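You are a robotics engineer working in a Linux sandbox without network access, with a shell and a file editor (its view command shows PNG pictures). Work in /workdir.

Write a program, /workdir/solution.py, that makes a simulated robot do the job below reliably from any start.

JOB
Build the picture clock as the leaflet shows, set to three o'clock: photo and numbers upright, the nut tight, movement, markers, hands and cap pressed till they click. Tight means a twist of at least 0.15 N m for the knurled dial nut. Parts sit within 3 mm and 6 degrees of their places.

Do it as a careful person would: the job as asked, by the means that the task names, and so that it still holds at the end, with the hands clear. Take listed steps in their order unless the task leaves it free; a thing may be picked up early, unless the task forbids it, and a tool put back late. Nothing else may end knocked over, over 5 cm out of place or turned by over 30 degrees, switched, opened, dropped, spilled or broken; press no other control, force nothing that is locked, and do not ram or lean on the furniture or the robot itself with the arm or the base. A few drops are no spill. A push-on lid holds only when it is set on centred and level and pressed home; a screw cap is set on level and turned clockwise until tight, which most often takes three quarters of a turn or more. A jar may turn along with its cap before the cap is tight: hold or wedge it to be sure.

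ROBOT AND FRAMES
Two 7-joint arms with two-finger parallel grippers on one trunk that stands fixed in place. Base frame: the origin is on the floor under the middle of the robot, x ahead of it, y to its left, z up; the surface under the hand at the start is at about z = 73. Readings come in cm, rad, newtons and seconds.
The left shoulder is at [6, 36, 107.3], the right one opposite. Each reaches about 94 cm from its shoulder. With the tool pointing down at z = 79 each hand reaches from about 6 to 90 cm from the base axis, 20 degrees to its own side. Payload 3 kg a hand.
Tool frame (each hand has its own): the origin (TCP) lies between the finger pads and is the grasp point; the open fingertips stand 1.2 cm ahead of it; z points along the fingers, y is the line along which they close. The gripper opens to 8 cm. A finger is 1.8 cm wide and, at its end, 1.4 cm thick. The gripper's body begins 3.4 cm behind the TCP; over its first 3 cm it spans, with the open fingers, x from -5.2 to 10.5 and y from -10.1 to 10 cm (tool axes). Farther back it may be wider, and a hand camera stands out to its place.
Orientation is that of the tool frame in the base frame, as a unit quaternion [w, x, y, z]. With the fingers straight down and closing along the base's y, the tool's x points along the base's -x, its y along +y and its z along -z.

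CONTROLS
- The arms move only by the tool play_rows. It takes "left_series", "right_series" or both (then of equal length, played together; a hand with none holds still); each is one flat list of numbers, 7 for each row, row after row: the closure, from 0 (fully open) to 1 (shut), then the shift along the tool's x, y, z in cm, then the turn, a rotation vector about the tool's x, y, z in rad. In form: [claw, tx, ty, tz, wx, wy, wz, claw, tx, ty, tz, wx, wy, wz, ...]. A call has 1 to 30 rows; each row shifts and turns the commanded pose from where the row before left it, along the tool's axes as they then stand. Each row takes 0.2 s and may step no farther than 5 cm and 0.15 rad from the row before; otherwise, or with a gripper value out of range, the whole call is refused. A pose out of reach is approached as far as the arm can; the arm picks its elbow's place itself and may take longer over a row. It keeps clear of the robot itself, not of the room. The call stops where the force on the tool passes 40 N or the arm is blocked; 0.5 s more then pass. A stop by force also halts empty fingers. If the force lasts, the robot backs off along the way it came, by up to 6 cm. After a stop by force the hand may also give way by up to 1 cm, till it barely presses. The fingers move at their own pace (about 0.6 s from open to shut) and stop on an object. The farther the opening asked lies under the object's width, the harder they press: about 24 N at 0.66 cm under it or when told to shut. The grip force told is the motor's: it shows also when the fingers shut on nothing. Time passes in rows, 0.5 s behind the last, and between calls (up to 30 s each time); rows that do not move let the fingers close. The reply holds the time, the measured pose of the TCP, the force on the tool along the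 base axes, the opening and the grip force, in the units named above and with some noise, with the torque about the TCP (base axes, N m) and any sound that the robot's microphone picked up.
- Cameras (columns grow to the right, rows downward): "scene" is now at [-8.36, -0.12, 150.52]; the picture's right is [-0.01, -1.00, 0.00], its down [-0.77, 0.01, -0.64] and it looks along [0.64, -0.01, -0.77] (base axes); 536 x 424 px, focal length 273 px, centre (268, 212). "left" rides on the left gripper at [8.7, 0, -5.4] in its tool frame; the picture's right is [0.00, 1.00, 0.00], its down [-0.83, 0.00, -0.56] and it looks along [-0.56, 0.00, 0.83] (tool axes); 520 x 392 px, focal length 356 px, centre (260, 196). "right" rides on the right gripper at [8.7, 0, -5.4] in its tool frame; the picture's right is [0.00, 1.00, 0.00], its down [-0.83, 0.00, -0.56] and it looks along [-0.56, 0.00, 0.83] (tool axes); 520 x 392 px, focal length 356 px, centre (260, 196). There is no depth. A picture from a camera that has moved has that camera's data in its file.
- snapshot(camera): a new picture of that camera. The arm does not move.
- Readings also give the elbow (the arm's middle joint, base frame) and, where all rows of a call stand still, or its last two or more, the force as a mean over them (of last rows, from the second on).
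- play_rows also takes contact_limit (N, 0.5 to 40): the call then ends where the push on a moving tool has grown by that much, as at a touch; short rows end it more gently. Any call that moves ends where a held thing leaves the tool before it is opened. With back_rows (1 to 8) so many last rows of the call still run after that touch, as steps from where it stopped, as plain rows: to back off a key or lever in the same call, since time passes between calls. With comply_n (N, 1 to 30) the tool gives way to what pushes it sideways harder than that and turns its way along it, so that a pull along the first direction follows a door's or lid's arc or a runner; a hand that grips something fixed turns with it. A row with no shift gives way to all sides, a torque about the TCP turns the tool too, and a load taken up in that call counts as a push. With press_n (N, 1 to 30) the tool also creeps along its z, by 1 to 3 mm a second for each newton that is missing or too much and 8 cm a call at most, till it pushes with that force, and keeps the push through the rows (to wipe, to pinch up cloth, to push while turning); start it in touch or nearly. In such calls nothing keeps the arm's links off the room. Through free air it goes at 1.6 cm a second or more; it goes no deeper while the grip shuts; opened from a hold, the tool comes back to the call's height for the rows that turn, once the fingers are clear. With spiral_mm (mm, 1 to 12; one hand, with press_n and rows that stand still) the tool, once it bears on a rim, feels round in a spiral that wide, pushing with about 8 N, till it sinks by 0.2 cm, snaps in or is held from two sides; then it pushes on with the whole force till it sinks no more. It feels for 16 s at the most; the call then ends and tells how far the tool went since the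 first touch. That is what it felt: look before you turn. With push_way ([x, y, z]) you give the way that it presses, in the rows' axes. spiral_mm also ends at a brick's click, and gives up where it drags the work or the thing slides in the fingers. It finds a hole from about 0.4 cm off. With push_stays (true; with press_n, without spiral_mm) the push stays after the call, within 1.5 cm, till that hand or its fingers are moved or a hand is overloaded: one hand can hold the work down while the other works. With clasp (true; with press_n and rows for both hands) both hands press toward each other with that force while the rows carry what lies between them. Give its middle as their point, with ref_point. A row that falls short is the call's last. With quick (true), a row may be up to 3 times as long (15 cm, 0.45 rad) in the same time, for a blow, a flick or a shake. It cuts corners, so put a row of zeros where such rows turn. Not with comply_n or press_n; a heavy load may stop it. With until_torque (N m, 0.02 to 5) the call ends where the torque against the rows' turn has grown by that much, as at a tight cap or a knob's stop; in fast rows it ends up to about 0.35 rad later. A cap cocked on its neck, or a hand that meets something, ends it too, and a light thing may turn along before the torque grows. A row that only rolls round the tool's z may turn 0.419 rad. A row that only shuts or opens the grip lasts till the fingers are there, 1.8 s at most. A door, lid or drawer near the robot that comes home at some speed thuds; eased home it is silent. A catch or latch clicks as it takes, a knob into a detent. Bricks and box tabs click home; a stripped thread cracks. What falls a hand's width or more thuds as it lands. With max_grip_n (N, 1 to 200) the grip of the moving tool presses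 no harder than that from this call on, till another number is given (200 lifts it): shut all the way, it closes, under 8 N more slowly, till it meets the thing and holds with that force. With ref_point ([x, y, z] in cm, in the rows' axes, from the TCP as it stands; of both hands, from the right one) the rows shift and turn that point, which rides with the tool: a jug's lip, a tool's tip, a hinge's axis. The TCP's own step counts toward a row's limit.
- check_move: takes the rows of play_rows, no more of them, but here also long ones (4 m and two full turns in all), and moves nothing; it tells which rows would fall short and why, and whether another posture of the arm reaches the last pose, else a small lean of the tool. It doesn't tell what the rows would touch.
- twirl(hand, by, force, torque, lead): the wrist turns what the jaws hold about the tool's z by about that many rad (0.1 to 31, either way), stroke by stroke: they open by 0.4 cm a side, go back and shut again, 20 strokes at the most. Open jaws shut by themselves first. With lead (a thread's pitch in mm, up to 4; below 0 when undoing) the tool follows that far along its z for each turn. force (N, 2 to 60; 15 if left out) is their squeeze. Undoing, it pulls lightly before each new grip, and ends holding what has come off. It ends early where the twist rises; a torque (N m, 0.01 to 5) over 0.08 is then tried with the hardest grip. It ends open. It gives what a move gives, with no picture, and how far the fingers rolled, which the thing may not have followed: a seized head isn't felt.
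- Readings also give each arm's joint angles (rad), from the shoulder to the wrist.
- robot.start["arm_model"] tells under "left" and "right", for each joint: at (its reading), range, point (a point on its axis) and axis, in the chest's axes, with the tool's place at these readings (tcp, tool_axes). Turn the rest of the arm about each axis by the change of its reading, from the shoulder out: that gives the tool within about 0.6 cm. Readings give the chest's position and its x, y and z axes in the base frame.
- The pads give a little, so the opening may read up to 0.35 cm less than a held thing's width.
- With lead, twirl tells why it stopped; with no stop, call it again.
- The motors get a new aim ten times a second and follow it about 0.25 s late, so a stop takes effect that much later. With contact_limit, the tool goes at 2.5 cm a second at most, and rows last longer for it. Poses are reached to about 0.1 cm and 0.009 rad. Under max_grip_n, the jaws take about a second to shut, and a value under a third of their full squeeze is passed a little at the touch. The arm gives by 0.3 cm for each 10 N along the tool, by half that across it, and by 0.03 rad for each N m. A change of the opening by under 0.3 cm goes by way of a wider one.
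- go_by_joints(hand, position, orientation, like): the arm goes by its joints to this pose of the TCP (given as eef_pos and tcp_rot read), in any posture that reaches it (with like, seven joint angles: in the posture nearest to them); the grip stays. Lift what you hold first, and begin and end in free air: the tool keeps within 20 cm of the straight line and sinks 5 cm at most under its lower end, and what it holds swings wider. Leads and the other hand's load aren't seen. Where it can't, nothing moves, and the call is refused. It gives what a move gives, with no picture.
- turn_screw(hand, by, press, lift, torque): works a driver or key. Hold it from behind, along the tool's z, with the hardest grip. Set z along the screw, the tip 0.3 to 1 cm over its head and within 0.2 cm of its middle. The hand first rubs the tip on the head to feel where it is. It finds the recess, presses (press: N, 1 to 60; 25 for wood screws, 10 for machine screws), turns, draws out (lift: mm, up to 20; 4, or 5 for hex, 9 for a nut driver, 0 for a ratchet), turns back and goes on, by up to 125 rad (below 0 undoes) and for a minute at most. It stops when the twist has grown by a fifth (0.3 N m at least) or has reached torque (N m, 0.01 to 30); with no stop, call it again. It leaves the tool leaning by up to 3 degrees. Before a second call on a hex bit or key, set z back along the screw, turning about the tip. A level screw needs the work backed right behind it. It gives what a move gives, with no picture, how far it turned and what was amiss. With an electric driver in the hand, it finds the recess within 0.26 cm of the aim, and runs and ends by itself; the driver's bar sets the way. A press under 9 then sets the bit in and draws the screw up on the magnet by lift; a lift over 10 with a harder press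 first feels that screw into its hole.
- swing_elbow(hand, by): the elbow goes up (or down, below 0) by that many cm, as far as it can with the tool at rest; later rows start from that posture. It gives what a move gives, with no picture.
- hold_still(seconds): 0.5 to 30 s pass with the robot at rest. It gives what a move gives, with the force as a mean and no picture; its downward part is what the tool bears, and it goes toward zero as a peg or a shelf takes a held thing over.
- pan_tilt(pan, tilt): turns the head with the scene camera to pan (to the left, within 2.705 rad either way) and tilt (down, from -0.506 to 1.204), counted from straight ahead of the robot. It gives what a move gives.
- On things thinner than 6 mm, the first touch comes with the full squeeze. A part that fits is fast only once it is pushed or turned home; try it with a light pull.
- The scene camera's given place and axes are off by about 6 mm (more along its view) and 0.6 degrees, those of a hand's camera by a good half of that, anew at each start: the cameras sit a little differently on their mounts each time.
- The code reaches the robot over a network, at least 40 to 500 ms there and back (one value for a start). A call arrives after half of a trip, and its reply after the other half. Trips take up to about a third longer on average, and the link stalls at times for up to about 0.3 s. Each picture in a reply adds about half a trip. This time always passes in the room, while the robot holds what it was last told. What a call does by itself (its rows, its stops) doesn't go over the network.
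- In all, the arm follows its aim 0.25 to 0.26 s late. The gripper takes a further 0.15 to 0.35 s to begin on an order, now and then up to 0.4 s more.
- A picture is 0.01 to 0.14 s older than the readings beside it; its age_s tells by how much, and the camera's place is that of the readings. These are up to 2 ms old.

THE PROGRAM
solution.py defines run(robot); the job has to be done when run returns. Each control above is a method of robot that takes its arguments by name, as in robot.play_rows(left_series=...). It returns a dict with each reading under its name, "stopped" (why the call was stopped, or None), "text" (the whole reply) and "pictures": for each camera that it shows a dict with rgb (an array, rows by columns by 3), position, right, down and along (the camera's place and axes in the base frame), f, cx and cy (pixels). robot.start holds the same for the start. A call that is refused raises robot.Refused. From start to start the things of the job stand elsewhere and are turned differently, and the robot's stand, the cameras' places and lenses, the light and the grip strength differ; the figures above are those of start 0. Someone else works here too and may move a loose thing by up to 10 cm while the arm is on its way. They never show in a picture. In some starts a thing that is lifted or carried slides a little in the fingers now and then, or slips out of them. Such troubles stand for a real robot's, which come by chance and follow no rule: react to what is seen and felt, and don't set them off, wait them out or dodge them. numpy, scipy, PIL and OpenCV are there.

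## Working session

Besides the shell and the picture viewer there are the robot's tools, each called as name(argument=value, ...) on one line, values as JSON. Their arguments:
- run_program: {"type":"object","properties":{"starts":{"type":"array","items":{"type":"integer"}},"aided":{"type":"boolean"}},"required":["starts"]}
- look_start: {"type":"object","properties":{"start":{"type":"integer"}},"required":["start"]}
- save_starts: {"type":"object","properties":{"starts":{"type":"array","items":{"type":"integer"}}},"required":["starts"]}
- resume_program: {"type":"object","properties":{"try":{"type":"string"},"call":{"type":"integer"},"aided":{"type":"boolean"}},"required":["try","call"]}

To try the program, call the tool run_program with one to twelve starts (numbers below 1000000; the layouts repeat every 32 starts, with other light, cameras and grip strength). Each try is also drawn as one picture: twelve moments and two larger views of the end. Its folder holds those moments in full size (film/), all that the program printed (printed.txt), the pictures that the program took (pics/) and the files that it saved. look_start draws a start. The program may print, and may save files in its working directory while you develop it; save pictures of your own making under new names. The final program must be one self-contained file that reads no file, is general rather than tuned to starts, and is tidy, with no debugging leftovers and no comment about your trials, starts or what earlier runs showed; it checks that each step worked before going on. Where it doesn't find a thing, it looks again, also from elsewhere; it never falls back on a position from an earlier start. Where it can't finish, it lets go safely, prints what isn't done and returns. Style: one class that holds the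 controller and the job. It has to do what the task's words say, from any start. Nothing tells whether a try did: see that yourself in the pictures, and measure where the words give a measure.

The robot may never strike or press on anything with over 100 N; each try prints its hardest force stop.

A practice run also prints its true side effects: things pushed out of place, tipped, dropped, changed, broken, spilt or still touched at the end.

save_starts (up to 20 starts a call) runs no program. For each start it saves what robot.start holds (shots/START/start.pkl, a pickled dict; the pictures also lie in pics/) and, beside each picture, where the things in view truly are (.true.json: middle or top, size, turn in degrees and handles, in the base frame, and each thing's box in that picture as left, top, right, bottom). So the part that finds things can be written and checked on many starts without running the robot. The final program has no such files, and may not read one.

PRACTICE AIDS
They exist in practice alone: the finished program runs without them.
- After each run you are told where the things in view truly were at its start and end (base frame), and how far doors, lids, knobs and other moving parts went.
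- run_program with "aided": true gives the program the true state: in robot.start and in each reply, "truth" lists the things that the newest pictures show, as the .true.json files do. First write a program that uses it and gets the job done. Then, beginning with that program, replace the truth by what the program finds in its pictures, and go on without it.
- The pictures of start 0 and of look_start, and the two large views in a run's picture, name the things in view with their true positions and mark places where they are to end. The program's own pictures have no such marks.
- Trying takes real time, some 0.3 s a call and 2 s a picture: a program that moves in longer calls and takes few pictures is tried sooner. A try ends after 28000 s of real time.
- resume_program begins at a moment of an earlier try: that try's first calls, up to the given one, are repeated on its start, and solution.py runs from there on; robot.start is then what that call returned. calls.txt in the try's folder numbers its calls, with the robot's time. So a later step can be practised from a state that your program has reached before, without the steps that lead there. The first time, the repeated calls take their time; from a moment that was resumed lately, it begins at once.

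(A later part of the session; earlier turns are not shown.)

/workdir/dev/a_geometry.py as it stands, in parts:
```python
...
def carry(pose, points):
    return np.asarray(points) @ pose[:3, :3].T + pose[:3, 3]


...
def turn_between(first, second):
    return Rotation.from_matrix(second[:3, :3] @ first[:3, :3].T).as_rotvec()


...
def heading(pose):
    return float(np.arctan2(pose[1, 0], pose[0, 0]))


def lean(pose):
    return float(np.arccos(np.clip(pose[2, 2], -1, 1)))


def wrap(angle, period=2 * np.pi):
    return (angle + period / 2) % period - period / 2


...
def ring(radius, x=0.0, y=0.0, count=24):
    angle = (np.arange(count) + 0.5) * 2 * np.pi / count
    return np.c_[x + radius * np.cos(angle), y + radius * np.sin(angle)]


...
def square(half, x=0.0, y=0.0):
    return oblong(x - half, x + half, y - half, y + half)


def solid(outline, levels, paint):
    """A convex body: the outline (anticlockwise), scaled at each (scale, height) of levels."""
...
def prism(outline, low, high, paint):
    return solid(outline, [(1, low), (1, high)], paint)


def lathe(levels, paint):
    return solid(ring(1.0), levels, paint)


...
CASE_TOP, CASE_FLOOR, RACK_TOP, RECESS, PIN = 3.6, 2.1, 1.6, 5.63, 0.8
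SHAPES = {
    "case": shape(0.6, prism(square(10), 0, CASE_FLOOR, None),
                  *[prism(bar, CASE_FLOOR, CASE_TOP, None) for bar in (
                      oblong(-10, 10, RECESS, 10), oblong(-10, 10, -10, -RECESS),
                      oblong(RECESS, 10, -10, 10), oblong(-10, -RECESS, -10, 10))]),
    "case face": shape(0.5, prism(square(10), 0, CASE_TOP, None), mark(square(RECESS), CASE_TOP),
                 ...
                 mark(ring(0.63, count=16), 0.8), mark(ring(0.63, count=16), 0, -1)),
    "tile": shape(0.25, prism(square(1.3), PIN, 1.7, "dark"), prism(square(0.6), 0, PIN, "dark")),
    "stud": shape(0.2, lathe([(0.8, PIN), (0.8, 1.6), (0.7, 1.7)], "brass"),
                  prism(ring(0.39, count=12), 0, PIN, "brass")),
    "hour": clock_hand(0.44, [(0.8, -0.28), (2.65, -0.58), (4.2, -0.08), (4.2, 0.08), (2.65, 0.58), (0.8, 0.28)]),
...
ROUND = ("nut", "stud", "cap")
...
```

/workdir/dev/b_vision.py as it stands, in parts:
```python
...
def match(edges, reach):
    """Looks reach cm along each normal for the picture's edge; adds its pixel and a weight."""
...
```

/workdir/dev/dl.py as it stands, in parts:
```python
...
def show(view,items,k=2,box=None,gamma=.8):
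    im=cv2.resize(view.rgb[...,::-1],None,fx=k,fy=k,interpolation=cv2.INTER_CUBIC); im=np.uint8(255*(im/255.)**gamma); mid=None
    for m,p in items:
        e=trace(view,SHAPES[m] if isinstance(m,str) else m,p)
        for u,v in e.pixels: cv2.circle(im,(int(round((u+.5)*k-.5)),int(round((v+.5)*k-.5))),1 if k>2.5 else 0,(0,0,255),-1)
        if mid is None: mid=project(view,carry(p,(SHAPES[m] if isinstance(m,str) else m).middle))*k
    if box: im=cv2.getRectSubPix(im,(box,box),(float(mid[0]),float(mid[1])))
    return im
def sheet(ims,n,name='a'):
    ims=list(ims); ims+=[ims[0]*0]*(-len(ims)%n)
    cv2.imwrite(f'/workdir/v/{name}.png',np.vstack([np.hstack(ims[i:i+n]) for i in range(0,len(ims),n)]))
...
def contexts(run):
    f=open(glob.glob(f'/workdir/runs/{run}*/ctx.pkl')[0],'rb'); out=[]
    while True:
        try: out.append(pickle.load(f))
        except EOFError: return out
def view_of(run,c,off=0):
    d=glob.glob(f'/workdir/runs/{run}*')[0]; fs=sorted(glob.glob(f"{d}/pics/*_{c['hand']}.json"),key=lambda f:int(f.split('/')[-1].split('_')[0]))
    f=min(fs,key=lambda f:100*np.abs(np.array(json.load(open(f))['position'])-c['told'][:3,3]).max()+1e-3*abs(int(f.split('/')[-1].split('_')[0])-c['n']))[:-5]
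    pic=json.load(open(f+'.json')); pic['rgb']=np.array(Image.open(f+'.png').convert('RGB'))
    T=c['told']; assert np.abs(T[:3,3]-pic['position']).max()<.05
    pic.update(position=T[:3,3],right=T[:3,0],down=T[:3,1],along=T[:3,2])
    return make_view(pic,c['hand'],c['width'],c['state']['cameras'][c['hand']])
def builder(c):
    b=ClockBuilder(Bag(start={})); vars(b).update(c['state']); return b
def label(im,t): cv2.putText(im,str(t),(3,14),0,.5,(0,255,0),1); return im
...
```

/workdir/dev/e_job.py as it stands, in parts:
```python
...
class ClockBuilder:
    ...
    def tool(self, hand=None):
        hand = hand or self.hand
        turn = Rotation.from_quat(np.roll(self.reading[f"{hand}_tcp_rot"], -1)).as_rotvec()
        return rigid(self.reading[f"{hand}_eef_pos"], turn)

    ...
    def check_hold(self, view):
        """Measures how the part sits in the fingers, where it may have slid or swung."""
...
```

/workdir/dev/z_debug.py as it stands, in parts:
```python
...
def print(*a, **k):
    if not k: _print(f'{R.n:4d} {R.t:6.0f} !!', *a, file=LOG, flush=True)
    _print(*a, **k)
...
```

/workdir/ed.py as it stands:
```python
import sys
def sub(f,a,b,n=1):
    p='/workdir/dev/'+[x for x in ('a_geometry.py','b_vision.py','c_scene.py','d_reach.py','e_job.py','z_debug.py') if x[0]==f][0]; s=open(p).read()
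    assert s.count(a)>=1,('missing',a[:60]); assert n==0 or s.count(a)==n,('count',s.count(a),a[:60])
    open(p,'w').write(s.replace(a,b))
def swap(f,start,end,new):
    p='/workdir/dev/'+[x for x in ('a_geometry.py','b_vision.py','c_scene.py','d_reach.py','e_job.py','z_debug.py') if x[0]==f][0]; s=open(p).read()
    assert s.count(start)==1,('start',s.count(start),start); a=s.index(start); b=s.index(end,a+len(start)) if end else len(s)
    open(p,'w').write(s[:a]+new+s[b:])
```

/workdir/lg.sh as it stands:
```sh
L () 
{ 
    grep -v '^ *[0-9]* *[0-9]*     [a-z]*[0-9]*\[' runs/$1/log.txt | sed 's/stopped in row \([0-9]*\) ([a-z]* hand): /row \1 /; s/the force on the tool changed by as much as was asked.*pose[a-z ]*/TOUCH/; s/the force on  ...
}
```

View /workdir/v/a.png

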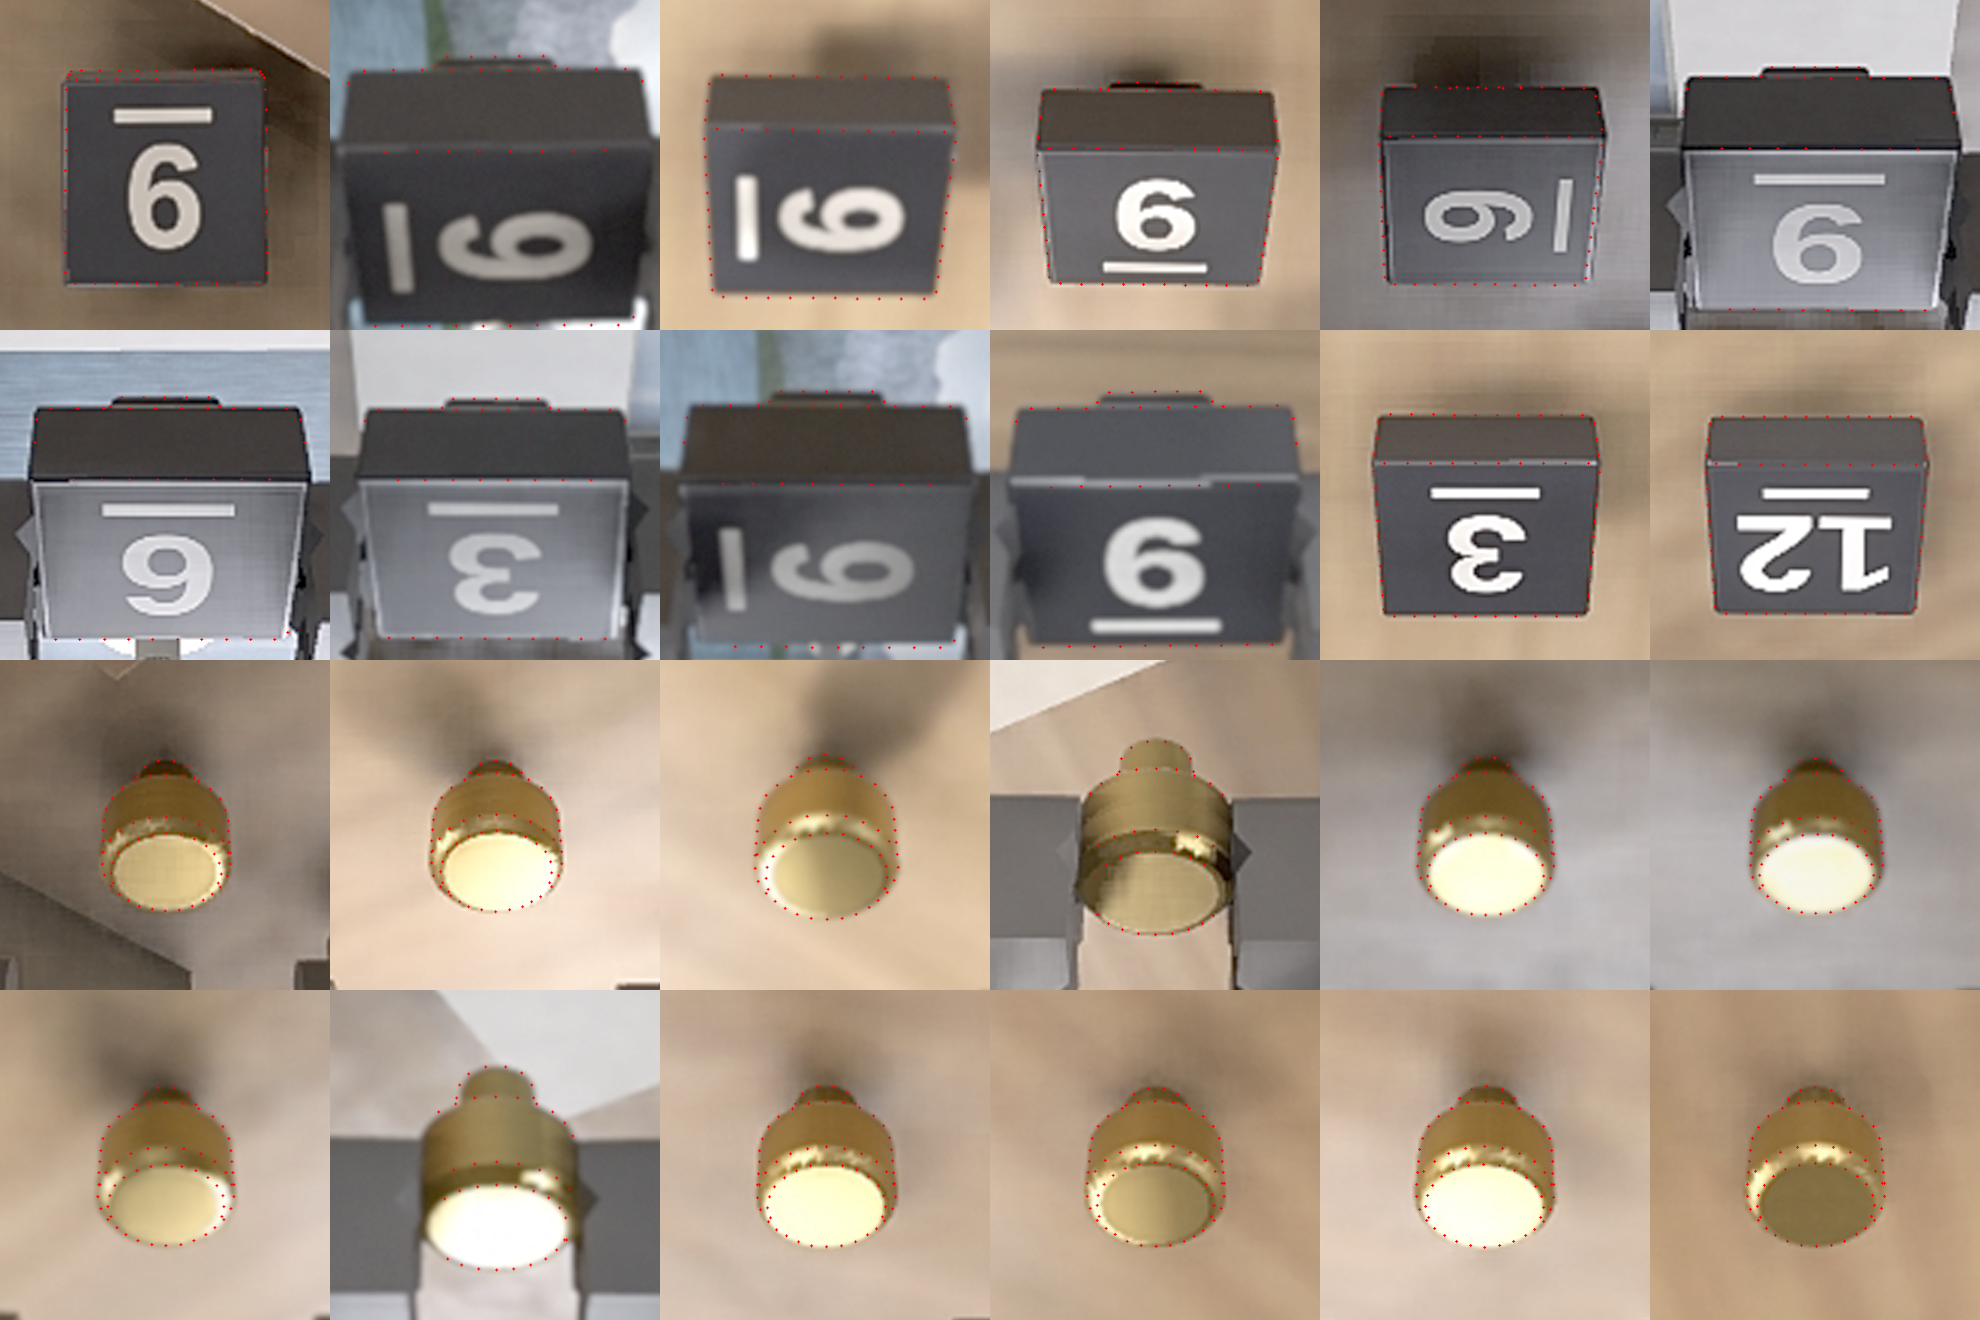

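```bash
cd /workdir; python - <<'E'
from ed import *
sub('a','''prism(square(1.3), PIN, 1.7, "dark"), prism(square(0.6), 0, PIN, "dark")),''','''prism(square(1.27), PIN, 1.67, "dark"), prism(square(0.58), 0, PIN, "dark")),''')
sub('a','''lathe([(0.8, PIN), (0.8, 1.6), (0.7, 1.7)], "brass"),
                  prism(ring(0.39, count=12), 0, PIN, "brass")),''','''lathe([(0.78, 0.78), (0.78, 1.52), (0.66, 1.67)], "brass"),
                  solid(ring(1.0, count=12), [(0.33, 0), (0.4, 0.08), (0.4, 0.78)], "brass")),''')
E
cat >> lg.sh <<'E'
S(){ L $1 ${2:-175} | grep -v "contact_limit': [45]} .*w [0-9.]* $" | sed 's/TRUE [a-z ]*/T /; s/play_rows //; s/contact_limit/cl/; s/it sank and bears again.*heard/SANK/; s/it sank and bears again.*/SANK/; s/ 73.00 / /'; }
E
. lg.sh; S 019_start36 | grep -B12 -A3 -E 'not where|sit right' | grep -v firm; echo; S 019_start36 | tail -22;  grep -A22 -m1 '  case .* rack' runs/019_start36/log.txt | grep -E 'stud|cap'
```

```text
 187    485   case [63.19 -2.73 h-89.3 l0.0] d[0.1 0.  0. ] r[ 0.   agr 0.90
 191    490   hold d[-0.05 -0.01  0.03] r[-0.02 -0.1   0.53] agr 0.78->0.82 mid [55.33 -2.82 78.22] [55.32 -2.81 77.37 h-89.4 l0.5] T [55.4, -2.9, 78.3] y-9
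 191    490   case [63.17 -2.73 h-89.3 l0.0] d[-0.02 -0.    0.  ] r agr 0.89
 194    495     {'cl': 3} pos [55.6, -2.82, 78.85] F [0.1, 0.4, 0.5] w 2.48 row 6 TOUCH
 195    500     {'press_n': 12, 'spiral_mm': 3} pos [55.51, -2.88, 78.09] F [-0.8, 1.2, 2.4] w 2.48 row 3 SANK
 195    500   home True [-0.01 -7.92 2.63 h-0.1 l1.2] seat [0.00 -7.80 2.80 h0.0 l0.0]
 198    503   case [63.29 -2.72 h-89.3 l0.0] d[0.12 0.01 0.  ] r[0. agr 0.86
 198    503   verify d[-0.02  0.   -0.1 ] r[ 0.01 -0.17 -1.48] 0.71 T [55.4, -2.9, 76.7] y-90.0 t0
 198    503 STEP tile 3 real 425 cpu 61
 200    511   choose tile3[41.86 1.86 h0.4 l0.0] m0.56 right final cost 0.0 open 3.8 [41.86 1.86 75.28 y90 p-0] -> [63.39 -10.52 78.08 y1 p-0]
 204    518   inspect None tile3[41.89 1.85 h0.4 l0.0] m0.02 d[ 0.03 -0.01  0.  ] r[0.   0.   0.01] T [38.1, 9.5, 73.8] y0.0 t0
 204    518 !! Setback: the part is not where it was
 204    518 FREE
 205    521 STEP tile 3 real 435 cpu 63
 205    521   search [41.89  1.85 74.25]
--
 574   1203   picked w 1.45
 576   1208   hold d[-0.05 -0.06  0.02] r[ 0.02 -0.03  0.66] agr 0.50->0.61 mid [58.2   5.68 81.43] [58.20 5.67 80.58 h31.5 l0.3] T [58.2, 5.7, 81.4] y98.0 
 576   1208   case [63.11 -2.17 h-87.4 l0.0] d[ 0.01 -0.06  0.  ] r agr 0.63
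 580   1212   hold d[-0.14 -0.01  0.17] r[0.04 1.36 0.52] agr 0.50->0.70 mid [58.38  5.31 77.95] [58.36 5.32 77.10 h31.9 l1.4] T [58.3, 5.4, 78.1] y99.0 t0
 580   1212   case [63.09 -2.18 h-87.5 l0.0] d[-0.02 -0.    0.  ] r agr 0.77
 584   1219     {'cl': 3} pos [58.28, 5.37, 78.94] F [-0.8, 0.4, 0.1] w 1.45 row 6 TOUCH
 585   1229     {'press_n': 12, 'spiral_mm': 3} pos [58.23, 5.72, 78.05] F [-0.2, -0.1, 1.0] w 1.45 row 3 SANK
 585   1229   home True [-8.13 -4.70 2.47 h120.8 l0.3] seat [-7.80 -4.50 2.80 h0.0 l0.0]
 588   1232   case [62.96 -1.97 h-87.3 l0.0] d[-0.12  0.21  0.  ] r agr 0.56
 588   1232   verify d[-0.    0.01 -0.27] r[-0.07 -0.   -0.02] 0.23 T [57.9, 5.9, 76.7] y99.0 t0
 588   1232 !! Setback: the part does not sit right
 588   1232 FREE
 589   1234 STEP stud 7 real 1051 cpu 202
 589   1234   search [58.11  5.61 75.8 ]

 574   1203   picked w 1.45
 576   1208   firm 0.61 slid 0.62 d[-0.12 -0.06  0.08] r[ 0.14 -1.17  1.63]
 576   1208   hold d[-0.05 -0.06  0.02] r[ 0.02 -0.03  0.66] agr 0.50->0.61 mid [58.2   5.68 81.43] [58.20 5.67 80.58 h31.5 l0.3] T [58.2, 5.7, 81.4] y98.0 
 576   1208   case [63.11 -2.17 h-87.4 l0.0] d[ 0.01 -0.06  0.  ] r agr 0.63
 580   1212   firm 0.55 slid 0.7 d[-0.14 -0.01  0.17] r[0.04 1.36 0.52]
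 580   1212   hold d[-0.14 -0.01  0.17] r[0.04 1.36 0.52] agr 0.50->0.70 mid [58.38  5.31 77.95] [58.36 5.32 77.10 h31.9 l1.4] T [58.3, 5.4, 78.1] y99.0 t0
 580   1212   case [63.09 -2.18 h-87.5 l0.0] d[-0.02 -0.    0.  ] r agr 0.77
 584   1219     {'cl': 3} pos [58.28, 5.37, 78.94] F [-0.8, 0.4, 0.1] w 1.45 row 6 TOUCH
 585   1229     {'press_n': 12, 'spiral_mm': 3} pos [58.23, 5.72, 78.05] F [-0.2, -0.1, 1.0] w 1.45 row 3 SANK
 585   1229   home True [-8.13 -4.70 2.47 h120.8 l0.3] seat [-7.80 -4.50 2.80 h0.0 l0.0]
 588   1232   case [62.96 -1.97 h-87.3 l0.0] d[-0.12  0.21  0.  ] r agr 0.56
 588   1232   verify d[-0.    0.01 -0.27] r[-0.07 -0.   -0.02] 0.23 T [57.9, 5.9, 76.7] y99.0 t0
 588   1232 !! Setback: the part does not sit right
 588   1232 FREE
 589   1234 STEP stud 7 real 1051 cpu 202
 589   1234   search [58.11  5.61 75.8 ]
 595   1243     new [] gone []
 595   1243 SURVEY
 645   1312   case [62.96 -1.97 h-87.3 l0.0] rack [61.02 22.50 73.00 h-90.0 l0.0] cpu 30
 645   1312 !! Gave up on stud 7: its part is not to be found within reach. Not done: stud 7, stud 8, hour hand, minute hand, cap.
 645   1312 FREE
 647   1345 END real 1143 cpu 241
  49     63     stud[74.91 13.42 73.00 h-1.6 l0.0] m0.56
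  49     63     stud[74.84 18.29 73.00 h-3.0 l0.0] m0.58
  49     63     cap[69.81 -33.34 73.00 h0.3 l0.0] m0.62
  49     63     stud[74.99 26.86 73.00 h2.9 l0.0] m0.54
  49     63     stud[75.86 38.78 73.00 h-2.4 l0.0] m0.53
  49     63     stud[42.43 22.03 73.00 h0.9 l0.0] m0.49
  49     63     stud[42.10 26.32 73.00 h0.6 l0.0] m0.47
  49     63     stud[65.51 41.10 73.00 h3.2 l0.0] m0.47
  49     63     stud[34.53 27.33 73.00 h1.5 l0.0] m0.46
```

```bash
cd /workdir; . lg.sh; S 019_start39 | grep -B32 -A10 -E 'would not go' | grep -v firm; echo;  S 019_start39 | grep -B16 -m1 -E 'case is not' | grep -v firm; for s in 34 38; do grep -A22 -m1 '  case .* rack' runs/019_start$s/log.txt | grep -E 'tile|rack'; done
```

```text
 493   1038   hold d[-0.09  0.   -0.01] r[-0.01  0.   -0.01] agr 0.26->0.38 mid [ 74.51 -23.82  77.63] [74.51 -23.82 76.78 h-18.0 l0.4] T [73.5, -23.8, 78.6
 493   1038   case [68.92 -15.83 h-91.2 l0.0] d[-0.21  0.15  0.  ] r agr 0.68
 497   1046     {'cl': 3} pos [72.77, -23.73, 78.02] F [1.0, -0.1, 0.1] w 1.48 row 9 TOUCH
 498   1049     {'cl': 12} pos [72.89, -23.71, 78.0] F [0.0, -0.1, 1.3] w 1.48 row 10 TOUCH
 499   1067     {'press_n': 12, 'spiral_mm': 3} pos [73.21, -23.78, 77.91] F [0.5, 4.3, 5.4] w 1.48 
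 500   1068     {'cl': 3} pos [73.18, -23.8, 77.91] F [0.1, 0.4, 0.5] w 1.48 row 2 TOUCH
 501   1071     {'cl': 12} pos [73.23, -23.79, 77.92] F [-1.3, -0.5, 1.0] w 1.48 row 9 TOUCH
 502   1088     {'press_n': 12, 'spiral_mm': 3} pos [73.32, -24.18, 77.88] F [5.8, 1.1, 5.1] w 1.46 
 503   1090     {'cl': 3} pos [73.23, -24.18, 77.88] F [3.8, 0.8, 6.2] w 1.46 
 504   1092     {'cl': 12} pos [73.15, -24.16, 77.9] F [0.3, 0.6, 1.4] w 1.46 row 7 TOUCH
 505   1110     {'press_n': 12, 'spiral_mm': 3} pos [73.53, -23.98, 77.88] F [-1.6, 5.5, 7.4] w 1.46 
 506   1111     {'cl': 3} pos [73.54, -23.98, 77.89] F [-1.7, 4.5, 8.6] w 1.46 
 507   1114     {'cl': 12} pos [73.52, -24.03, 77.88] F [-4.1, 1.2, 3.5] w 1.46 row 10 TOUCH
 508   1131     {'press_n': 12, 'spiral_mm': 3} pos [73.66, -23.63, 77.86] F [-5.6, 0.0, 8.7] w 1.46 
 508   1131   home False [7.71 5.20 2.43 h73.9 l0.9] seat [7.80 4.50 2.80 h0.0 l0.0]
 510   1133   hold d[-0.65 -0.03  0.02] r[  0.24 -15.89   1.48] agr 0.25->0.55 mid [ 74.46 -23.64  77.69] [74.71 -23.64 76.88 h-18.8 l16.8] T [73.1, -23.6, 
 510   1133   case [68.97 -15.90 h-91.7 l0.0] d[ 0.05 -0.07  0.  ] r agr 0.24
 514   1141     {'cl': 3} pos [73.02, -23.83, 78.44] F [0.4, 0.0, -0.4] w 1.46 row 9 TOUCH
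 515   1144     {'cl': 12} pos [73.16, -23.79, 78.31] F [3.1, 0.0, 10.4] w 1.46 
 516   1161     {'press_n': 12, 'spiral_mm': 3} pos [73.07, -23.51, 78.04] F [-2.0, -5.1, 10.5] w 1.46 
 517   1162     {'cl': 3} pos [73.07, -23.5, 78.04] F [-1.8, -6.0, 9.5] w 1.46 
 518   1165     {'cl': 12} pos [73.02, -23.56, 78.05] F [0.6, -0.7, 2.3] w 1.46 row 8 TOUCH
 519   1182     {'press_n': 12, 'spiral_mm': 3} pos [72.98, -23.27, 78.04] F [-5.2, -4.1, 10.0] w 1.46 
 520   1184     {'cl': 3} pos [72.98, -23.27, 78.04] F [-5.2, -4.6, 9.5] w 1.46 
 521   1186     {'cl': 12} pos [73.08, -23.29, 78.04] F [-0.4, 0.4, 2.9] w 1.46 row 10 TOUCH
 522   1204     {'press_n': 12, 'spiral_mm': 3} pos [73.38, -23.3, 78.02] F [0.5, 5.8, 5.9] w 1.47 
 523   1205     {'cl': 3} pos [73.35, -23.36, 78.01] F [-0.6, 0.9, 3.0] w 1.46 row 2 TOUCH
 524   1208     {'cl': 12} pos [73.36, -23.41, 78.0] F [0.1, 0.8, 2.1] w 1.46 row 10 TOUCH
 525   1226     {'press_n': 12, 'spiral_mm': 3} pos [73.41, -23.85, 77.97] F [4.7, 2.6, 6.9] w 1.47 
 525   1226   home False [7.80 4.94 2.33 h75.1 l1.6] seat [7.80 4.50 2.80 h0.0 l0.0]
 526   1227 !! Setback: the part would not go into its seat
 526   1227 FREE
 527   1229   lay [40.40 -1.20 h14.3 l0.6]
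 529   1234   hold d[ 0.03 -0.01  0.01] r[ 0.01 -0.19  0.09] agr 0.38->0.41 mid [40.44 -1.38 76.17] [40.44 -1.38 75.32 h14.3 l0.4] T [39.7, -1.8, 77.7] y117
 533   1242     {'cl': 2} pos [40.24, -1.2, 75.31] F [-0.3, -0.3, -0.6] w 1.46 
 535   1245 STEP stud 1 real 1119 cpu 85
 536   1245   choose stud[40.38 -1.13 h14.3 l0.0] m0.63 right final cost 0.1 open 2.8 [40.38 -1.13 75.28 y44 p-0] -> [73.24 -23.83 78.08 y28 p-0]
 538   1250   inspect None stud[39.63 -1.67 h14.3 l0.0] m0.15 d[-0.75 -0.54  0.  ] r[0. 0. 0.] T [39.1, -2.5, 73.7] y166.0 t62
 538   1250 !! Setback: the part is not where it was
 538   1250 FREE

 529   1234   hold d[ 0.03 -0.01  0.01] r[ 0.01 -0.19  0.09] agr 0.38->0.41 mid [40.44 -1.38 76.17] [40.44 -1.38 75.32 h14.3 l0.4] T [39.7, -1.8, 77.7] y117
 533   1242     {'cl': 2} pos [40.24, -1.2, 75.31] F [-0.3, -0.3, -0.6] w 1.46 
 535   1245 STEP stud 1 real 1119 cpu 85
 536   1245   choose stud[40.38 -1.13 h14.3 l0.0] m0.63 right final cost 0.1 open 2.8 [40.38 -1.13 75.28 y44 p-0] -> [73.24 -23.83 78.08 y28 p-0]
 538   1250   inspect None stud[39.63 -1.67 h14.3 l0.0] m0.15 d[-0.75 -0.54  0.  ] r[0. 0. 0.] T [39.1, -2.5, 73.7] y166.0 t62
 538   1250 !! Setback: the part is not where it was
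 538   1250 FREE
 539   1253 STEP stud 1 real 1124 cpu 87
 539   1253   search [39.63 -1.67 74.25]
 545   1262     new ['stud[38.45 -2.62 73.34 h6.8 l63.0] m0.56'] gone []
 546   1262   choose stud[44.77 -8.94 h-0.1 l0.0] m0.60 right final cost 0.1 open 2.8 [44.77 -8.94 75.28 y45 p-0] -> [73.24 -23.83 78.08 y-2 p-0]
 550   1276   inspect True stud[44.82 -8.91 h-0.1 l0.0] m0.72 d[0.04 0.03 0.  ] r[0. 0. 0.] T [44.7, -8.9, 73.8] y11.0 t0
 559   1290   picked w 1.51
 561   1295   hold d[-0.18 -0.02  0.14] r[ 0.22  1.39 -0.22] agr 0.53->0.74 mid [ 73.34 -23.71  81.28] [73.32 -23.71 80.43 h-46.3 l1.2] T [73.0, -23.7, 81.4
 561   1295   case [68.97 -15.90 h-91.7 l0.0] d[0. 0. 0.] r[0. 0. 0. agr 0.11
 561   1295 !! Setback: the case is not where it was
  89     88   case [67.94 -3.03 73.00 h-90.0 l0.0] rack [65.95 22.47 73.00 h-90.0 l0.0] cpu 29
  89     88     tile12[65.04 10.29 73.45 h26.0 l48.7] m0.60
  89     88     tile9[79.63 16.17 73.00 h164.8 l0.0] m0.51
  89     88     tile6[47.75 16.49 73.00 h150.1 l0.0] m0.68
  89     88     tile3[41.77 10.06 73.00 h24.0 l0.0] m0.59
 314    428   case [65.14 -13.47 73.00 h-91.1 l0.0] rack [61.05 12.50 73.00 h-89.9 l0.0] cpu 37
 314    428     tile9[75.11 2.28 73.00 h-100.2 l0.0] m0.63
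 314    428     tile6[47.23 3.30 73.00 h-92.3 l0.0] m0.61
 314    428     tile3[44.35 12.31 73.00 h-62.0 l0.0] m0.65
 314    428     tile12[52.33 0.43 73.45 h63.5 l48.7] m0.58
```

```bash
cd /workdir; . lg.sh; S 019_start39 190 | awk '$1>=395 && $1<=493' | grep -v firm | tail -48;  S 019_start39 190 | awk '$1>=546 && $1<=600' | head -8; for s in 34 36 38 39; do S 019_start$s | grep -c 'press_n'; done
```

```text
 401    818 STEP tile 3 real 590 cpu 75
 403    823   choose tile3[40.32 -1.19 h-81.0 l0.0] m0.74 right final cost 0.0 open 3.8 [40.32 -1.19 75.28 y99 p-0] -> [68.76 -23.64 78.08 y88 p-0]
 407    831   inspect True tile3[40.33 -0.91 h-80.7 l0.0] m0.78 d[0.01 0.28 0.  ] r[0.   0.   0.25] T [40.3, -1.0, 73.8] y-81.0 t0
 416    846   picked w 2.51
 418    851   hold d[-0.16  0.01  0.01] r[ 0.09  0.07 -2.78] agr 0.45->0.72 mid [ 68.44 -23.57  81.28] [68.44 -23.56 80.43 h-89.6 l0.2] T [68.4, -23.8, 81.4] y-92.0 t4
 418    851   case [69.08 -15.83 h-92.1 l0.0] d[0.04 0.01 0.  ] r[0. agr 0.90
 422    856   hold d[-0.03  0.03  0.03] r[ 0.04  0.24 -1.41] agr 0.71->0.75 mid [ 68.8  -23.54  78.05] [68.80 -23.54 77.20 h-91.0 l0.2] T [68.8, -23.8, 78.2] y-95.0 t4
 422    856   case [69.08 -15.85 h-92.1 l0.0] d[-0.01 -0.02  0.  ] r agr 0.80
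 426    863     {'cl': 3} pos [68.85, -23.76, 78.73] F [-0.9, 0.7, 0.8] w 2.51 row 5 TOUCH
 427    868     {'press_n': 12, 'spiral_mm': 3} pos [68.81, -23.69, 77.99] F [-0.1, 1.4, 0.2] w 2.52 row 3 SANK
 427    868   home True [7.67 -0.06 2.70 h0.2 l1.3] seat [7.80 0.00 2.80 h0.0 l0.0]
 430    872   case [69.13 -15.94 h-92.0 l0.0] d[ 0.05 -0.09  0.  ] r agr 0.92
 430    872   verify d[ 0.    0.01 -0.1 ] r[ 0.02 -0.07 -3.75] 0.82 T [68.8, -23.8, 76.7] y-96.0 t0
 430    872 STEP tile 12 real 630 cpu 77
 431    872   choose tile12[50.04 13.94 h-9.3 l0.0] m0.60 right final cost 0.4 open 3.8 [50.04 13.94 75.28 y81 p-0] -> [76.93 -16.21 78.08 y-2 p-0]
 435    881   inspect True tile12[50.06 13.96 h-9.5 l0.0] m0.72 d[0.03 0.02 0.  ] r[ 0.    0.   -0.22] T [50.0, 14.0, 73.8] y-10.0 t0
 443    895   picked w 2.55
 445    900   hold d[-0.16 -0.01  0.03] r[-0.01  0.42 -0.13] agr 0.45->0.76 mid [ 77.17 -16.05  81.47] [77.16 -16.05 80.62 h-91.4 l0.5] T [77.0, -16.1, 81.5] y-92.0 t0
 445    900   case [69.16 -15.97 h-92.0 l0.0] d[ 0.03 -0.03  0.  ] r agr 0.92
 449    905   hold d[-0.   -0.    0.02] r[-0.01  0.49 -0.03] agr 0.75->0.81 mid [ 76.95 -16.19  78.1 ] [76.94 -16.19 77.25 h-91.8 l0.5] T [76.8, -16.2, 78.2] y-92.0 t1
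 449    905   case [69.15 -15.96 h-92.1 l0.0] d[-0.01  0.01  0.  ] r agr 0.85
 453    912     {'cl': 3} pos [76.82, -16.2, 78.6] F [0.7, -0.2, -0.1] w 2.55 row 6 TOUCH
 454    915     {'press_n': 12, 'spiral_mm': 3} pos [76.85, -16.23, 77.99] F [0.1, 0.5, 0.3] w 2.55 row 3 SANK
 454    915   home True [-0.00 7.85 2.75 h-0.2 l0.8] seat [0.00 7.80 2.80 h0.0 l0.0]
 457    918   case [69.12 -15.96 h-91.9 l0.0] d[-0.03  0.    0.  ] r agr 0.92
 457    918   verify d[ 0.02 -0.   -0.07] r[ 0.05  0.66 -0.83] 0.78 T [76.9, -16.2, 76.7] y-93.0 t0
 457    918 STEP stud 1 real 666 cpu 80
 458    918   choose stud[47.95 -15.91 h3.1 l0.0] m0.63 right final cost 0.1 open 2.8 [47.95 -15.91 75.28 y18 p-0] -> [73.35 -23.90 78.08 y-2 p-0]
 462    928   inspect True stud[47.98 -15.91 h3.1 l0.0] m0.63 d[0.03 0.   0.  ] r[0. 0. 0.] T [47.9, -15.9, 73.8] y146.0 t0
 471    944   picked w 1.48
 473    948   hold d[-0.3  -0.02  0.17] r[ 0.54 -3.47  1.92] agr 0.53->0.73 mid [ 73.83 -23.82  81.  ] [73.89 -23.83 80.15 h-18.7 l3.7] T [73.5, -23.8, 81.2] y126.0 t0
 473    948   case [69.16 -15.97 h-91.9 l0.0] d[ 0.04 -0.01  0.  ] r agr 0.82
 477    953   hold d[-0.06 -0.01  0.01] r[-0.02  0.05  0.  ] agr 0.63->0.66 mid [ 73.4  -23.85  78.19] [73.40 -23.85 77.34 h-16.7 l0.1] T [73.0, -23.8, 78.4] y128.0 t4
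 477    953   case [69.14 -15.98 h-91.9 l0.0] d[-0.02 -0.01  0.  ] r agr 0.94
 481    960     {'cl': 3} pos [73.14, -23.93, 78.82] F [0.2, 0.9, 1.2] w 1.48 row 6 TOUCH
 482    972     {'press_n': 12, 'spiral_mm': 3} pos [73.76, -24.1, 78.19] F [1.3, -0.4, 1.7] w 1.49 row 3 SANK
 483    973     {'cl': 3} pos [73.77, -24.09, 78.18] F [-0.1, -0.4, 1.2] w 1.49 row 3 TOUCH
 484    976     {'cl': 12} pos [73.81, -24.12, 78.17] F [0.8, -0.4, 0.7] w 1.49 row 10 TOUCH
 485    994     {'press_n': 12, 'spiral_mm': 3} pos [73.95, -23.73, 78.03] F [-4.2, -1.8, 8.8] w 1.49 
 486    995     {'cl': 3} pos [73.98, -23.61, 78.07] F [0.4, 0.7, 0.6] w 1.49 row 2 TOUCH
 487    998     {'cl': 12} pos [74.05, -23.67, 78.05] F [1.1, -0.1, 0.9] w 1.49 row 9 TOUCH
 488   1015     {'press_n': 12, 'spiral_mm': 3} pos [73.89, -24.05, 77.9] F [1.4, 3.0, 7.2] w 1.48 
 489   1017     {'cl': 3} pos [73.87, -24.04, 77.9] F [-1.3, -0.1, 0.8] w 1.48 row 2 TOUCH
 490   1020     {'cl': 12} pos [73.88, -24.04, 77.88] F [-0.5, 0.0, 0.7] w 1.48 row 10 TOUCH
 491   1037     {'press_n': 12, 'spiral_mm': 3} pos [74.1, -23.66, 77.9] F [-4.2, 3.3, 8.4] w 1.48 
 491   1037   home False [7.53 5.39 2.46 h73.8 l0.4] seat [7.80 4.50 2.80 h0.0 l0.0]
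 493   1038   hold d[-0.09  0.   -0.01] r[-0.01  0.   -0.01] agr 0.26->0.38 mid [ 74.51 -23.82  77.63] [74.51 -23.82 76.78 h-18.0 l0.4] T [73.5, -23.8, 78.6] y101.0 t71
 493   1038   case [68.92 -15.83 h-91.2 l0.0] d[-0.21  0.15  0.  ] r agr 0.68
 546   1262   choose stud[44.77 -8.94 h-0.1 l0.0] m0.60 right final cost 0.1 open 2.8 [44.77 -8.94 75.28 y45 p-0] -> [73.24 -23.83 78.08 y-2 p-0]
 550   1276   inspect True stud[44.82 -8.91 h-0.1 l0.0] m0.72 d[0.04 0.03 0.  ] r[0. 0. 0.] T [44.7, -8.9, 73.8] y11.0 t0
 559   1290   picked w 1.51
 561   1295   firm 0.61 slid 0.74 d[-0.18 -0.02  0.14] r[ 0.22  1.39 -0.22]
 561   1295   hold d[-0.18 -0.02  0.14] r[ 0.22  1.39 -0.22] agr 0.53->0.74 mid [ 73.34 -23.71  81.28] [73.32 -23.71 80.43 h-46.3 l1.2] T [73.0, -23.7, 81.4] y-35.0 t0
 561   1295   case [68.97 -15.90 h-91.7 l0.0] d[0. 0. 0.] r[0. 0. 0. agr 0.11
 561   1295 !! Setback: the case is not where it was
 561   1295 FREE
5
11
5
18
```

```bash
cd /workdir; cat > dev/q16.py <<'E'
exec(open('/workdir/dev/dl.py').read())
ims=[]; L=[]
def log(*a): L.append(a)
def dp(a,b): return f'd{(b[:3,3]-a[:3,3]).round(2)} r{np.degrees(turn_between(a,b)).round()}'
np.set_printoptions(precision=2)
for run in sys.argv[1:]:
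    T={}
    for l in open(glob.glob(f'/workdir/runs/{run}*/log.txt')[0]):
        m=re.match(r' *(\d+) .* hold .*TRUE .*\[(.*)\] y(\S+) t(\d+)',l)
        if m: T[int(m[1])]=(np.array(eval(m[2])),float(m[3]),int(m[4]))
    C=contexts(run)
    for i,c in enumerate(C):
        if c['n'] in T and C[i-1]['stage']=='inspect':
            b=builder(c); v=view_of(run,c); k=b.held.part.kind; m=SHAPES[k]; t=T[c['n']]
            if k in('movement','photo'): continue
            e=lambda: (t[0]-carry(v.tool@b.held.pose,m.middle))@v.tool[:3,:3]
            e0=e(); b.check_hold(v); p=v.tool@b.held.pose
            print(run[-2:],c['n'],k,c['hand'][0],'nominal',e0,'est',e(),f'tilt {np.degrees(lean(p)):.0f}/{t[2]}', f'dyaw {wrap(np.degrees(heading(p))-t[1],90):.1f}' if k not in ROUND else '',*L[-1][1:])
            if t[2]>2: ims.append(label(show(v,[(k,p)],3,400,.6),c['n']))
if ims: sheet(ims,4)
E
timeout 560 python dev/q16.py 019_start32 019_start34 019_start36 019_start38 019_start39 | sed 's/  */ /g'
```

```text
32 115 nut r nominal [-0.01 0.05 0.04] est [ 0.04 0.11 -0.13] tilt 1/0 0.67 slid 0.8 d[-0.04 -0.05 0.17] r[-0. 0. -0.]
32 160 tile l nominal [-0.15 -0.1 -0.06] est [-0.05 -0.08 -0.06] tilt 0/0 dyaw -0.3 0.88 slid 0.89 d[-0.17 -0. -0.42] r[ -0. -18. -0.]
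32 184 tile r nominal [-0.04 0.04 -0.1 ] est [ 0.06 0.09 -0.14] tilt 0/1 dyaw -0.2 0.83 slid 0.85 d[-0.18 -0.05 0.1 ] r[ 0. -0. -1.]
32 233 tile r nominal [-0.12 0.06 -0.13] est [ 0.1 0.1 -0.13] tilt 0/0 dyaw 0.7 0.83 slid 0.83 d[-0.32 -0.05 0.07] r[ 1. -0. 0.]
32 259 tile l nominal [ 0.13 0.08 -0.01] est [ 0.06 0.08 -0.02] tilt 0/0 dyaw 0.3 0.82 slid 0.81 d[ 0.03 -0.01 0.04] r[ 0. 0. -0.]
32 283 tile l nominal [ 0.12 0.02 -0.01] est [ 0.14 0.03 -0.05] tilt 0/1 dyaw 0.4 0.8 slid 0.83 d[-0.14 -0.02 0.12] r[-0. -1. -1.]
32 306 tile l nominal [0.1 0.01 0.01] est [0.03 0.02 0.01] tilt 0/0 dyaw 0.7 0.83 slid 0.87 d[-0.02 -0.02 0.08] r[-0. 1. -0.]
32 366 stud l nominal [ 0.12 -0.03 0.02] est [ 0.02 -0.03 0.04] tilt 0/0 0.81 slid 0.8 d[ 0.12 -0. -0.03] r[-0. 0. -1.]
32 400 stud l nominal [ 0.1 -0.06 0. ] est [ 0.14 -0.05 0.02] tilt 0/0 0.8 slid 0.82 d[ 0.06 -0.01 -0.09] r[-0. 0. 0.]
32 459 stud l nominal [ 0.15 -0.07 -0. ] est [ 0.07 -0.07 0.01] tilt 0/0 0.8 slid 0.8 d[ 0.08 -0. -0.02] r[-0. 0. -0.]
32 485 stud l nominal [ 0.16 -0.08 -0.01] est [ 0.1 -0.07 0.01] tilt 0/0 0.8 slid 0.81 d[ 0.08 -0. -0.03] r[-0. 0. -1.]
32 519 stud l nominal [ 0.13 -0.03 0.01] est [ 0.13 -0.02 0.01] tilt 0/0 0.81 slid 0.82 d[ 0.02 -0. -0.02] r[-0. 0. 0.]
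32 545 stud r nominal [ 0.05 0.08 -0.06] est [ 0.1 0.12 -0.1 ] tilt 0/0 0.68 slid 0.71 d[-0.11 -0.04 0.08] r[ 0. -1. 0.]
32 569 stud r nominal [ 0.03 0.01 -0.03] est [ 0.11 0.06 -0.07] tilt 0/0 0.7 slid 0.74 d[-0.15 -0.05 0.09] r[ 0. -1. 0.]
32 592 stud r nominal [ 0.01 0. -0.04] est [ 0.1 0.07 -0.08] tilt 0/0 0.73 slid 0.75 d[-0.15 -0.06 0.09] r[ 0. -0. 0.]
34 155 nut r nominal [-0.11 0. -0.11] est [-0.03 0. -0.08] tilt 0/0 0.81 slid 0.84 d[-0.22 -0.01 0.07] r[-0. -2. -0.]
34 195 tile l nominal [-0.15 0.04 0.02] est [-0.06 0.08 -0.01] tilt 0/0 dyaw 0.6 0.84 slid 0.83 d[-0.08 -0.04 0.03] r[0. 0. 0.]
34 217 tile l nominal [ 0.01 -0.03 -0.01] est [-0.08 0.02 -0. ] tilt 0/1 dyaw 0.1 0.89 slid 0.89 d[ 0.03 -0.04 0.04] r[-0. -0. -0.]
34 241 tile l nominal [ 0.15 0. -0.01] est [ 0.06 0.05 -0.03] tilt 1/1 dyaw -0.6 0.86 slid 0.85 d[ 0.04 -0.04 0.06] r[-0. 0. 0.]
34 267 tile r nominal [-0.23 0.08 -0.07] est [ 0.03 0.08 -0.07] tilt 0/1 dyaw -0.2 0.87 slid 0.9 d[-0.35 0.01 0.05] r[-0. -1. -1.]
36 122 nut r nominal [-0.03 -0. -0.01] est [0.03 0.03 0. ] tilt 0/0 0.73 slid 0.75 d[ 0.01 -0.04 -0.06] r[ 0. 0. -0.]
36 161 tile l nominal [ 0.01 -0.11 -0.04] est [-0.01 -0.04 -0.07] tilt 1/1 dyaw -0.2 0.87 slid 0.89 d[-0.1 -0.06 0.12] r[0. 0. 0.]
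36 187 tile l nominal [-0.07 0.02 0.08] est [-0.06 0.07 0.04] tilt 0/1 dyaw -0.5 0.83 slid 0.83 d[-0.05 -0.04 0.07] r[ 0. -0. -1.]
36 227 tile r nominal [-0.09 -0.1 -0.15] est [ 0.04 -0.07 -0.13] tilt 0/1 dyaw 1.3 0.8 slid 0.82 d[-0.04 -0.03 -0.09] r[ 0. 0. -1.]
36 253 tile r nominal [-0.04 -0.03 -0.07] est [ 0.06 -0.02 -0.07] tilt 0/1 dyaw -0.8 0.91 slid 0.92 d[-0.06 -0.02 -0.03] r[-0. -0. 0.]
36 282 stud l nominal [ 0.02 -0.05 0.02] est [0.06 0.02 0. ] tilt 0/1 0.79 slid 0.81 d[-0.04 -0.08 0.01] r[ 1. -1. 1.]
36 308 stud l nominal [ 0.1 -0.07 0.03] est [0.02 0. 0.01] tilt 0/0 0.8 slid 0.82 d[-0.01 -0.07 0.09] r[ 0. -0. -1.]
36 342 stud l nominal [-0.07 0.01 0.06] est [-0.03 0.08 0.03] tilt 0/1 0.79 slid 0.84 d[-0.11 -0.06 0.11] r[-0. 1. -0.]
36 370 stud l nominal [0.04 0.01 0. ] est [-0.02 0.08 0.01] tilt 0/0 0.78 slid 0.78 d[-0.01 -0.07 0.03] r[ 0. -0. -0.]
36 395 stud l nominal [-0.01 0.02 -0.01] est [-0.11 0.04 0.01] tilt 0/1 0.71 slid 0.7 d[ 0.09 -0.02 -0.01] r[-0. 0. -1.]
36 434 stud l nominal [ 0.05 -0.06 0.06] est [-0.03 0.01 0.07] tilt 0/0 0.76 slid 0.73 d[ 0.02 -0.07 0.04] r[0. 1. 0.]
36 576 stud l nominal [-0.04 -0.04 0.04] est [-0.06 0.01 0.04] tilt 0/0 0.71 slid 0.73 d[-0.04 -0.05 0.08] r[0. 1. 1.]
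38 378 nut r nominal [-0.01 0.02 -0.04] est [-0.04 0.04 -0.02] tilt 0/0 0.76 slid 0.77 d[ 0.03 -0.02 -0.03] r[ 0. -0. 1.]
38 419 tile l nominal [ 0.05 -0.01 0.06] est [ 0.04 -0.01 0.08] tilt 0/0 dyaw 0.5 0.84 slid 0.84 d[ 0.01 -0.01 -0.02] r[ 0. -0. 0.]
38 447 tile r nominal [-0.18 0.04 -0.05] est [ 0.06 0.05 -0.05] tilt 0/1 dyaw 0.5 0.9 slid 0.9 d[-0.29 -0. 0.03] r[-0. -0. 0.]
38 473 tile r nominal [ 0.1 -0.02 -0.04] est [ 0.17 -0.01 -0.05] tilt 0/0 dyaw 0.5 0.85 slid 0.85 d[-0.03 -0. -0.02] r[-0. -0. 1.]
39 298 nut r nominal [ 0.03 0.08 -0.04] est [ 0.05 0.1 -0.02] tilt 1/0 0.83 slid 0.82 d[-0. -0.02 -0.04] r[-0. -1. -0.]
39 340 tile r nominal [-0.07 -0.03 -0.06] est [ 0.15 -0.02 -0.06] tilt 0/1 dyaw 0.1 0.89 slid 0.9 d[-0.3 -0.02 0.05] r[ 0. -0. -1.]
39 366 tile r nominal [-0.08 0.09 -0.04] est [ 0.06 0.1 -0.03] tilt 0/0 dyaw 0.6 0.86 slid 0.85 d[-0.08 -0.01 -0.04] r[-0. 1. -0.]
39 394 tile l nominal [ 0.13 0.05 -0.08] est [ 0.19 0.06 -0.05] tilt 0/0 dyaw -0.0 0.84 slid 0.92 d[ 0.12 0.01 -0.13] r[0. 1. 0.]
39 418 tile r nominal [ 0.07 0.04 -0.13] est [ 0.21 0.03 -0.11] tilt 0/4 dyaw 3.8 0.77 slid 0.78 d[-0.29 0.11 -0.09] r[-1. -6. -5.]
39 445 tile r nominal [ 0. -0.06 -0.01] est [ 0.13 -0.05 -0. ] tilt 0/0 dyaw 0.3 0.85 slid 0.87 d[-0.24 -0.02 0.06] r[-0. -0. 0.]
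39 473 stud r nominal [ 0.08 -0. -0.04] est [ 0.12 0.01 -0.04] tilt 0/0 0.83 slid 0.83 d[-0.02 -0.01 -0.01] r[ 0. 1. -0.]
39 561 stud r nominal [ 0.14 -0.02 0. ] est [ 0.17 -0. 0.01] tilt 0/0 0.82 slid 0.83 d[-0.01 -0.02 -0.02] r[ 0. 1. -0.]
39 587 stud r nominal [ 0.07 0.01 -0.04] est [ 0.07 0.03 -0.02] tilt 0/0 0.84 slid 0.84 d[ 0.01 -0.01 -0.02] r[-0. 0. 0.]
39 613 stud r nominal [ 0.09 -0.03 -0.08] est [ 0.18 -0.01 -0.09] tilt 1/1 0.84 slid 0.84 d[-0.03 -0.02 -0.02] r[ 0. 1. -0.]
39 639 stud r nominal [ 0.14 0.04 -0.09] est [ 0.2 0.07 -0.08] tilt 0/0 0.84 slid 0.85 d[-0.05 -0.02 -0.02] r[-0. 1. -1.]
39 663 stud r nominal [ 0.11 0.05 -0.06] est [ 0.19 0.09 -0.07] tilt 0/1 0.82 slid 0.81 d[-0.04 -0.04 -0.02] r[ 0. 0. -0.]
39 689 stud r nominal [ 0.13 -0.06 -0.06] est [ 0.18 -0.03 -0.04] tilt 0/1 0.83 slid 0.84 d[-0.01 -0.03 -0.03] r[ 0. 0. -0.]
39 715 stud r nominal [ 0.13 -0.01 -0.06] est [ 0.2 0.02 -0.05] tilt 0/0 0.83 slid 0.83 d[-0.01 -0.02 -0.05] r[-0. 0. 0.]
39 739 stud r nominal [ 0.09 0.04 -0.1 ] est [ 0.14 0.06 -0.1 ] tilt 0/0 0.84 slid 0.84 d[-0.04 -0.02 -0.01] r[-0. 1. 1.]
39 765 stud r nominal [ 0.13 0.04 -0.08] est [ 0.21 0.07 -0.07] tilt 0/1 0.84 slid 0.85 d[-0.04 -0.04 -0.04] r[ 0. 0. -1.]
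39 791 stud r nominal [ 0.08 0.01 -0.08] est [ 0.16 0.03 -0.06] tilt 0/0 0.83 slid 0.83 d[-0.05 -0.02 -0.03] r[ 0. 0. -0.]
39 817 stud r nominal [ 0.13 -0.05 -0.07] est [ 0.18 -0.03 -0.06] tilt 0/0 0.84 slid 0.84 d[-0.01 -0.02 -0.03] r[0. 0. 0.]
39 843 stud r nominal [ 0.08 0.03 -0.04] est [ 0.14 0.07 -0.06] tilt 0/2 0.83 slid 0.83 d[-0.03 -0.05 -0. ] r[ 0. 1. -0.]
```

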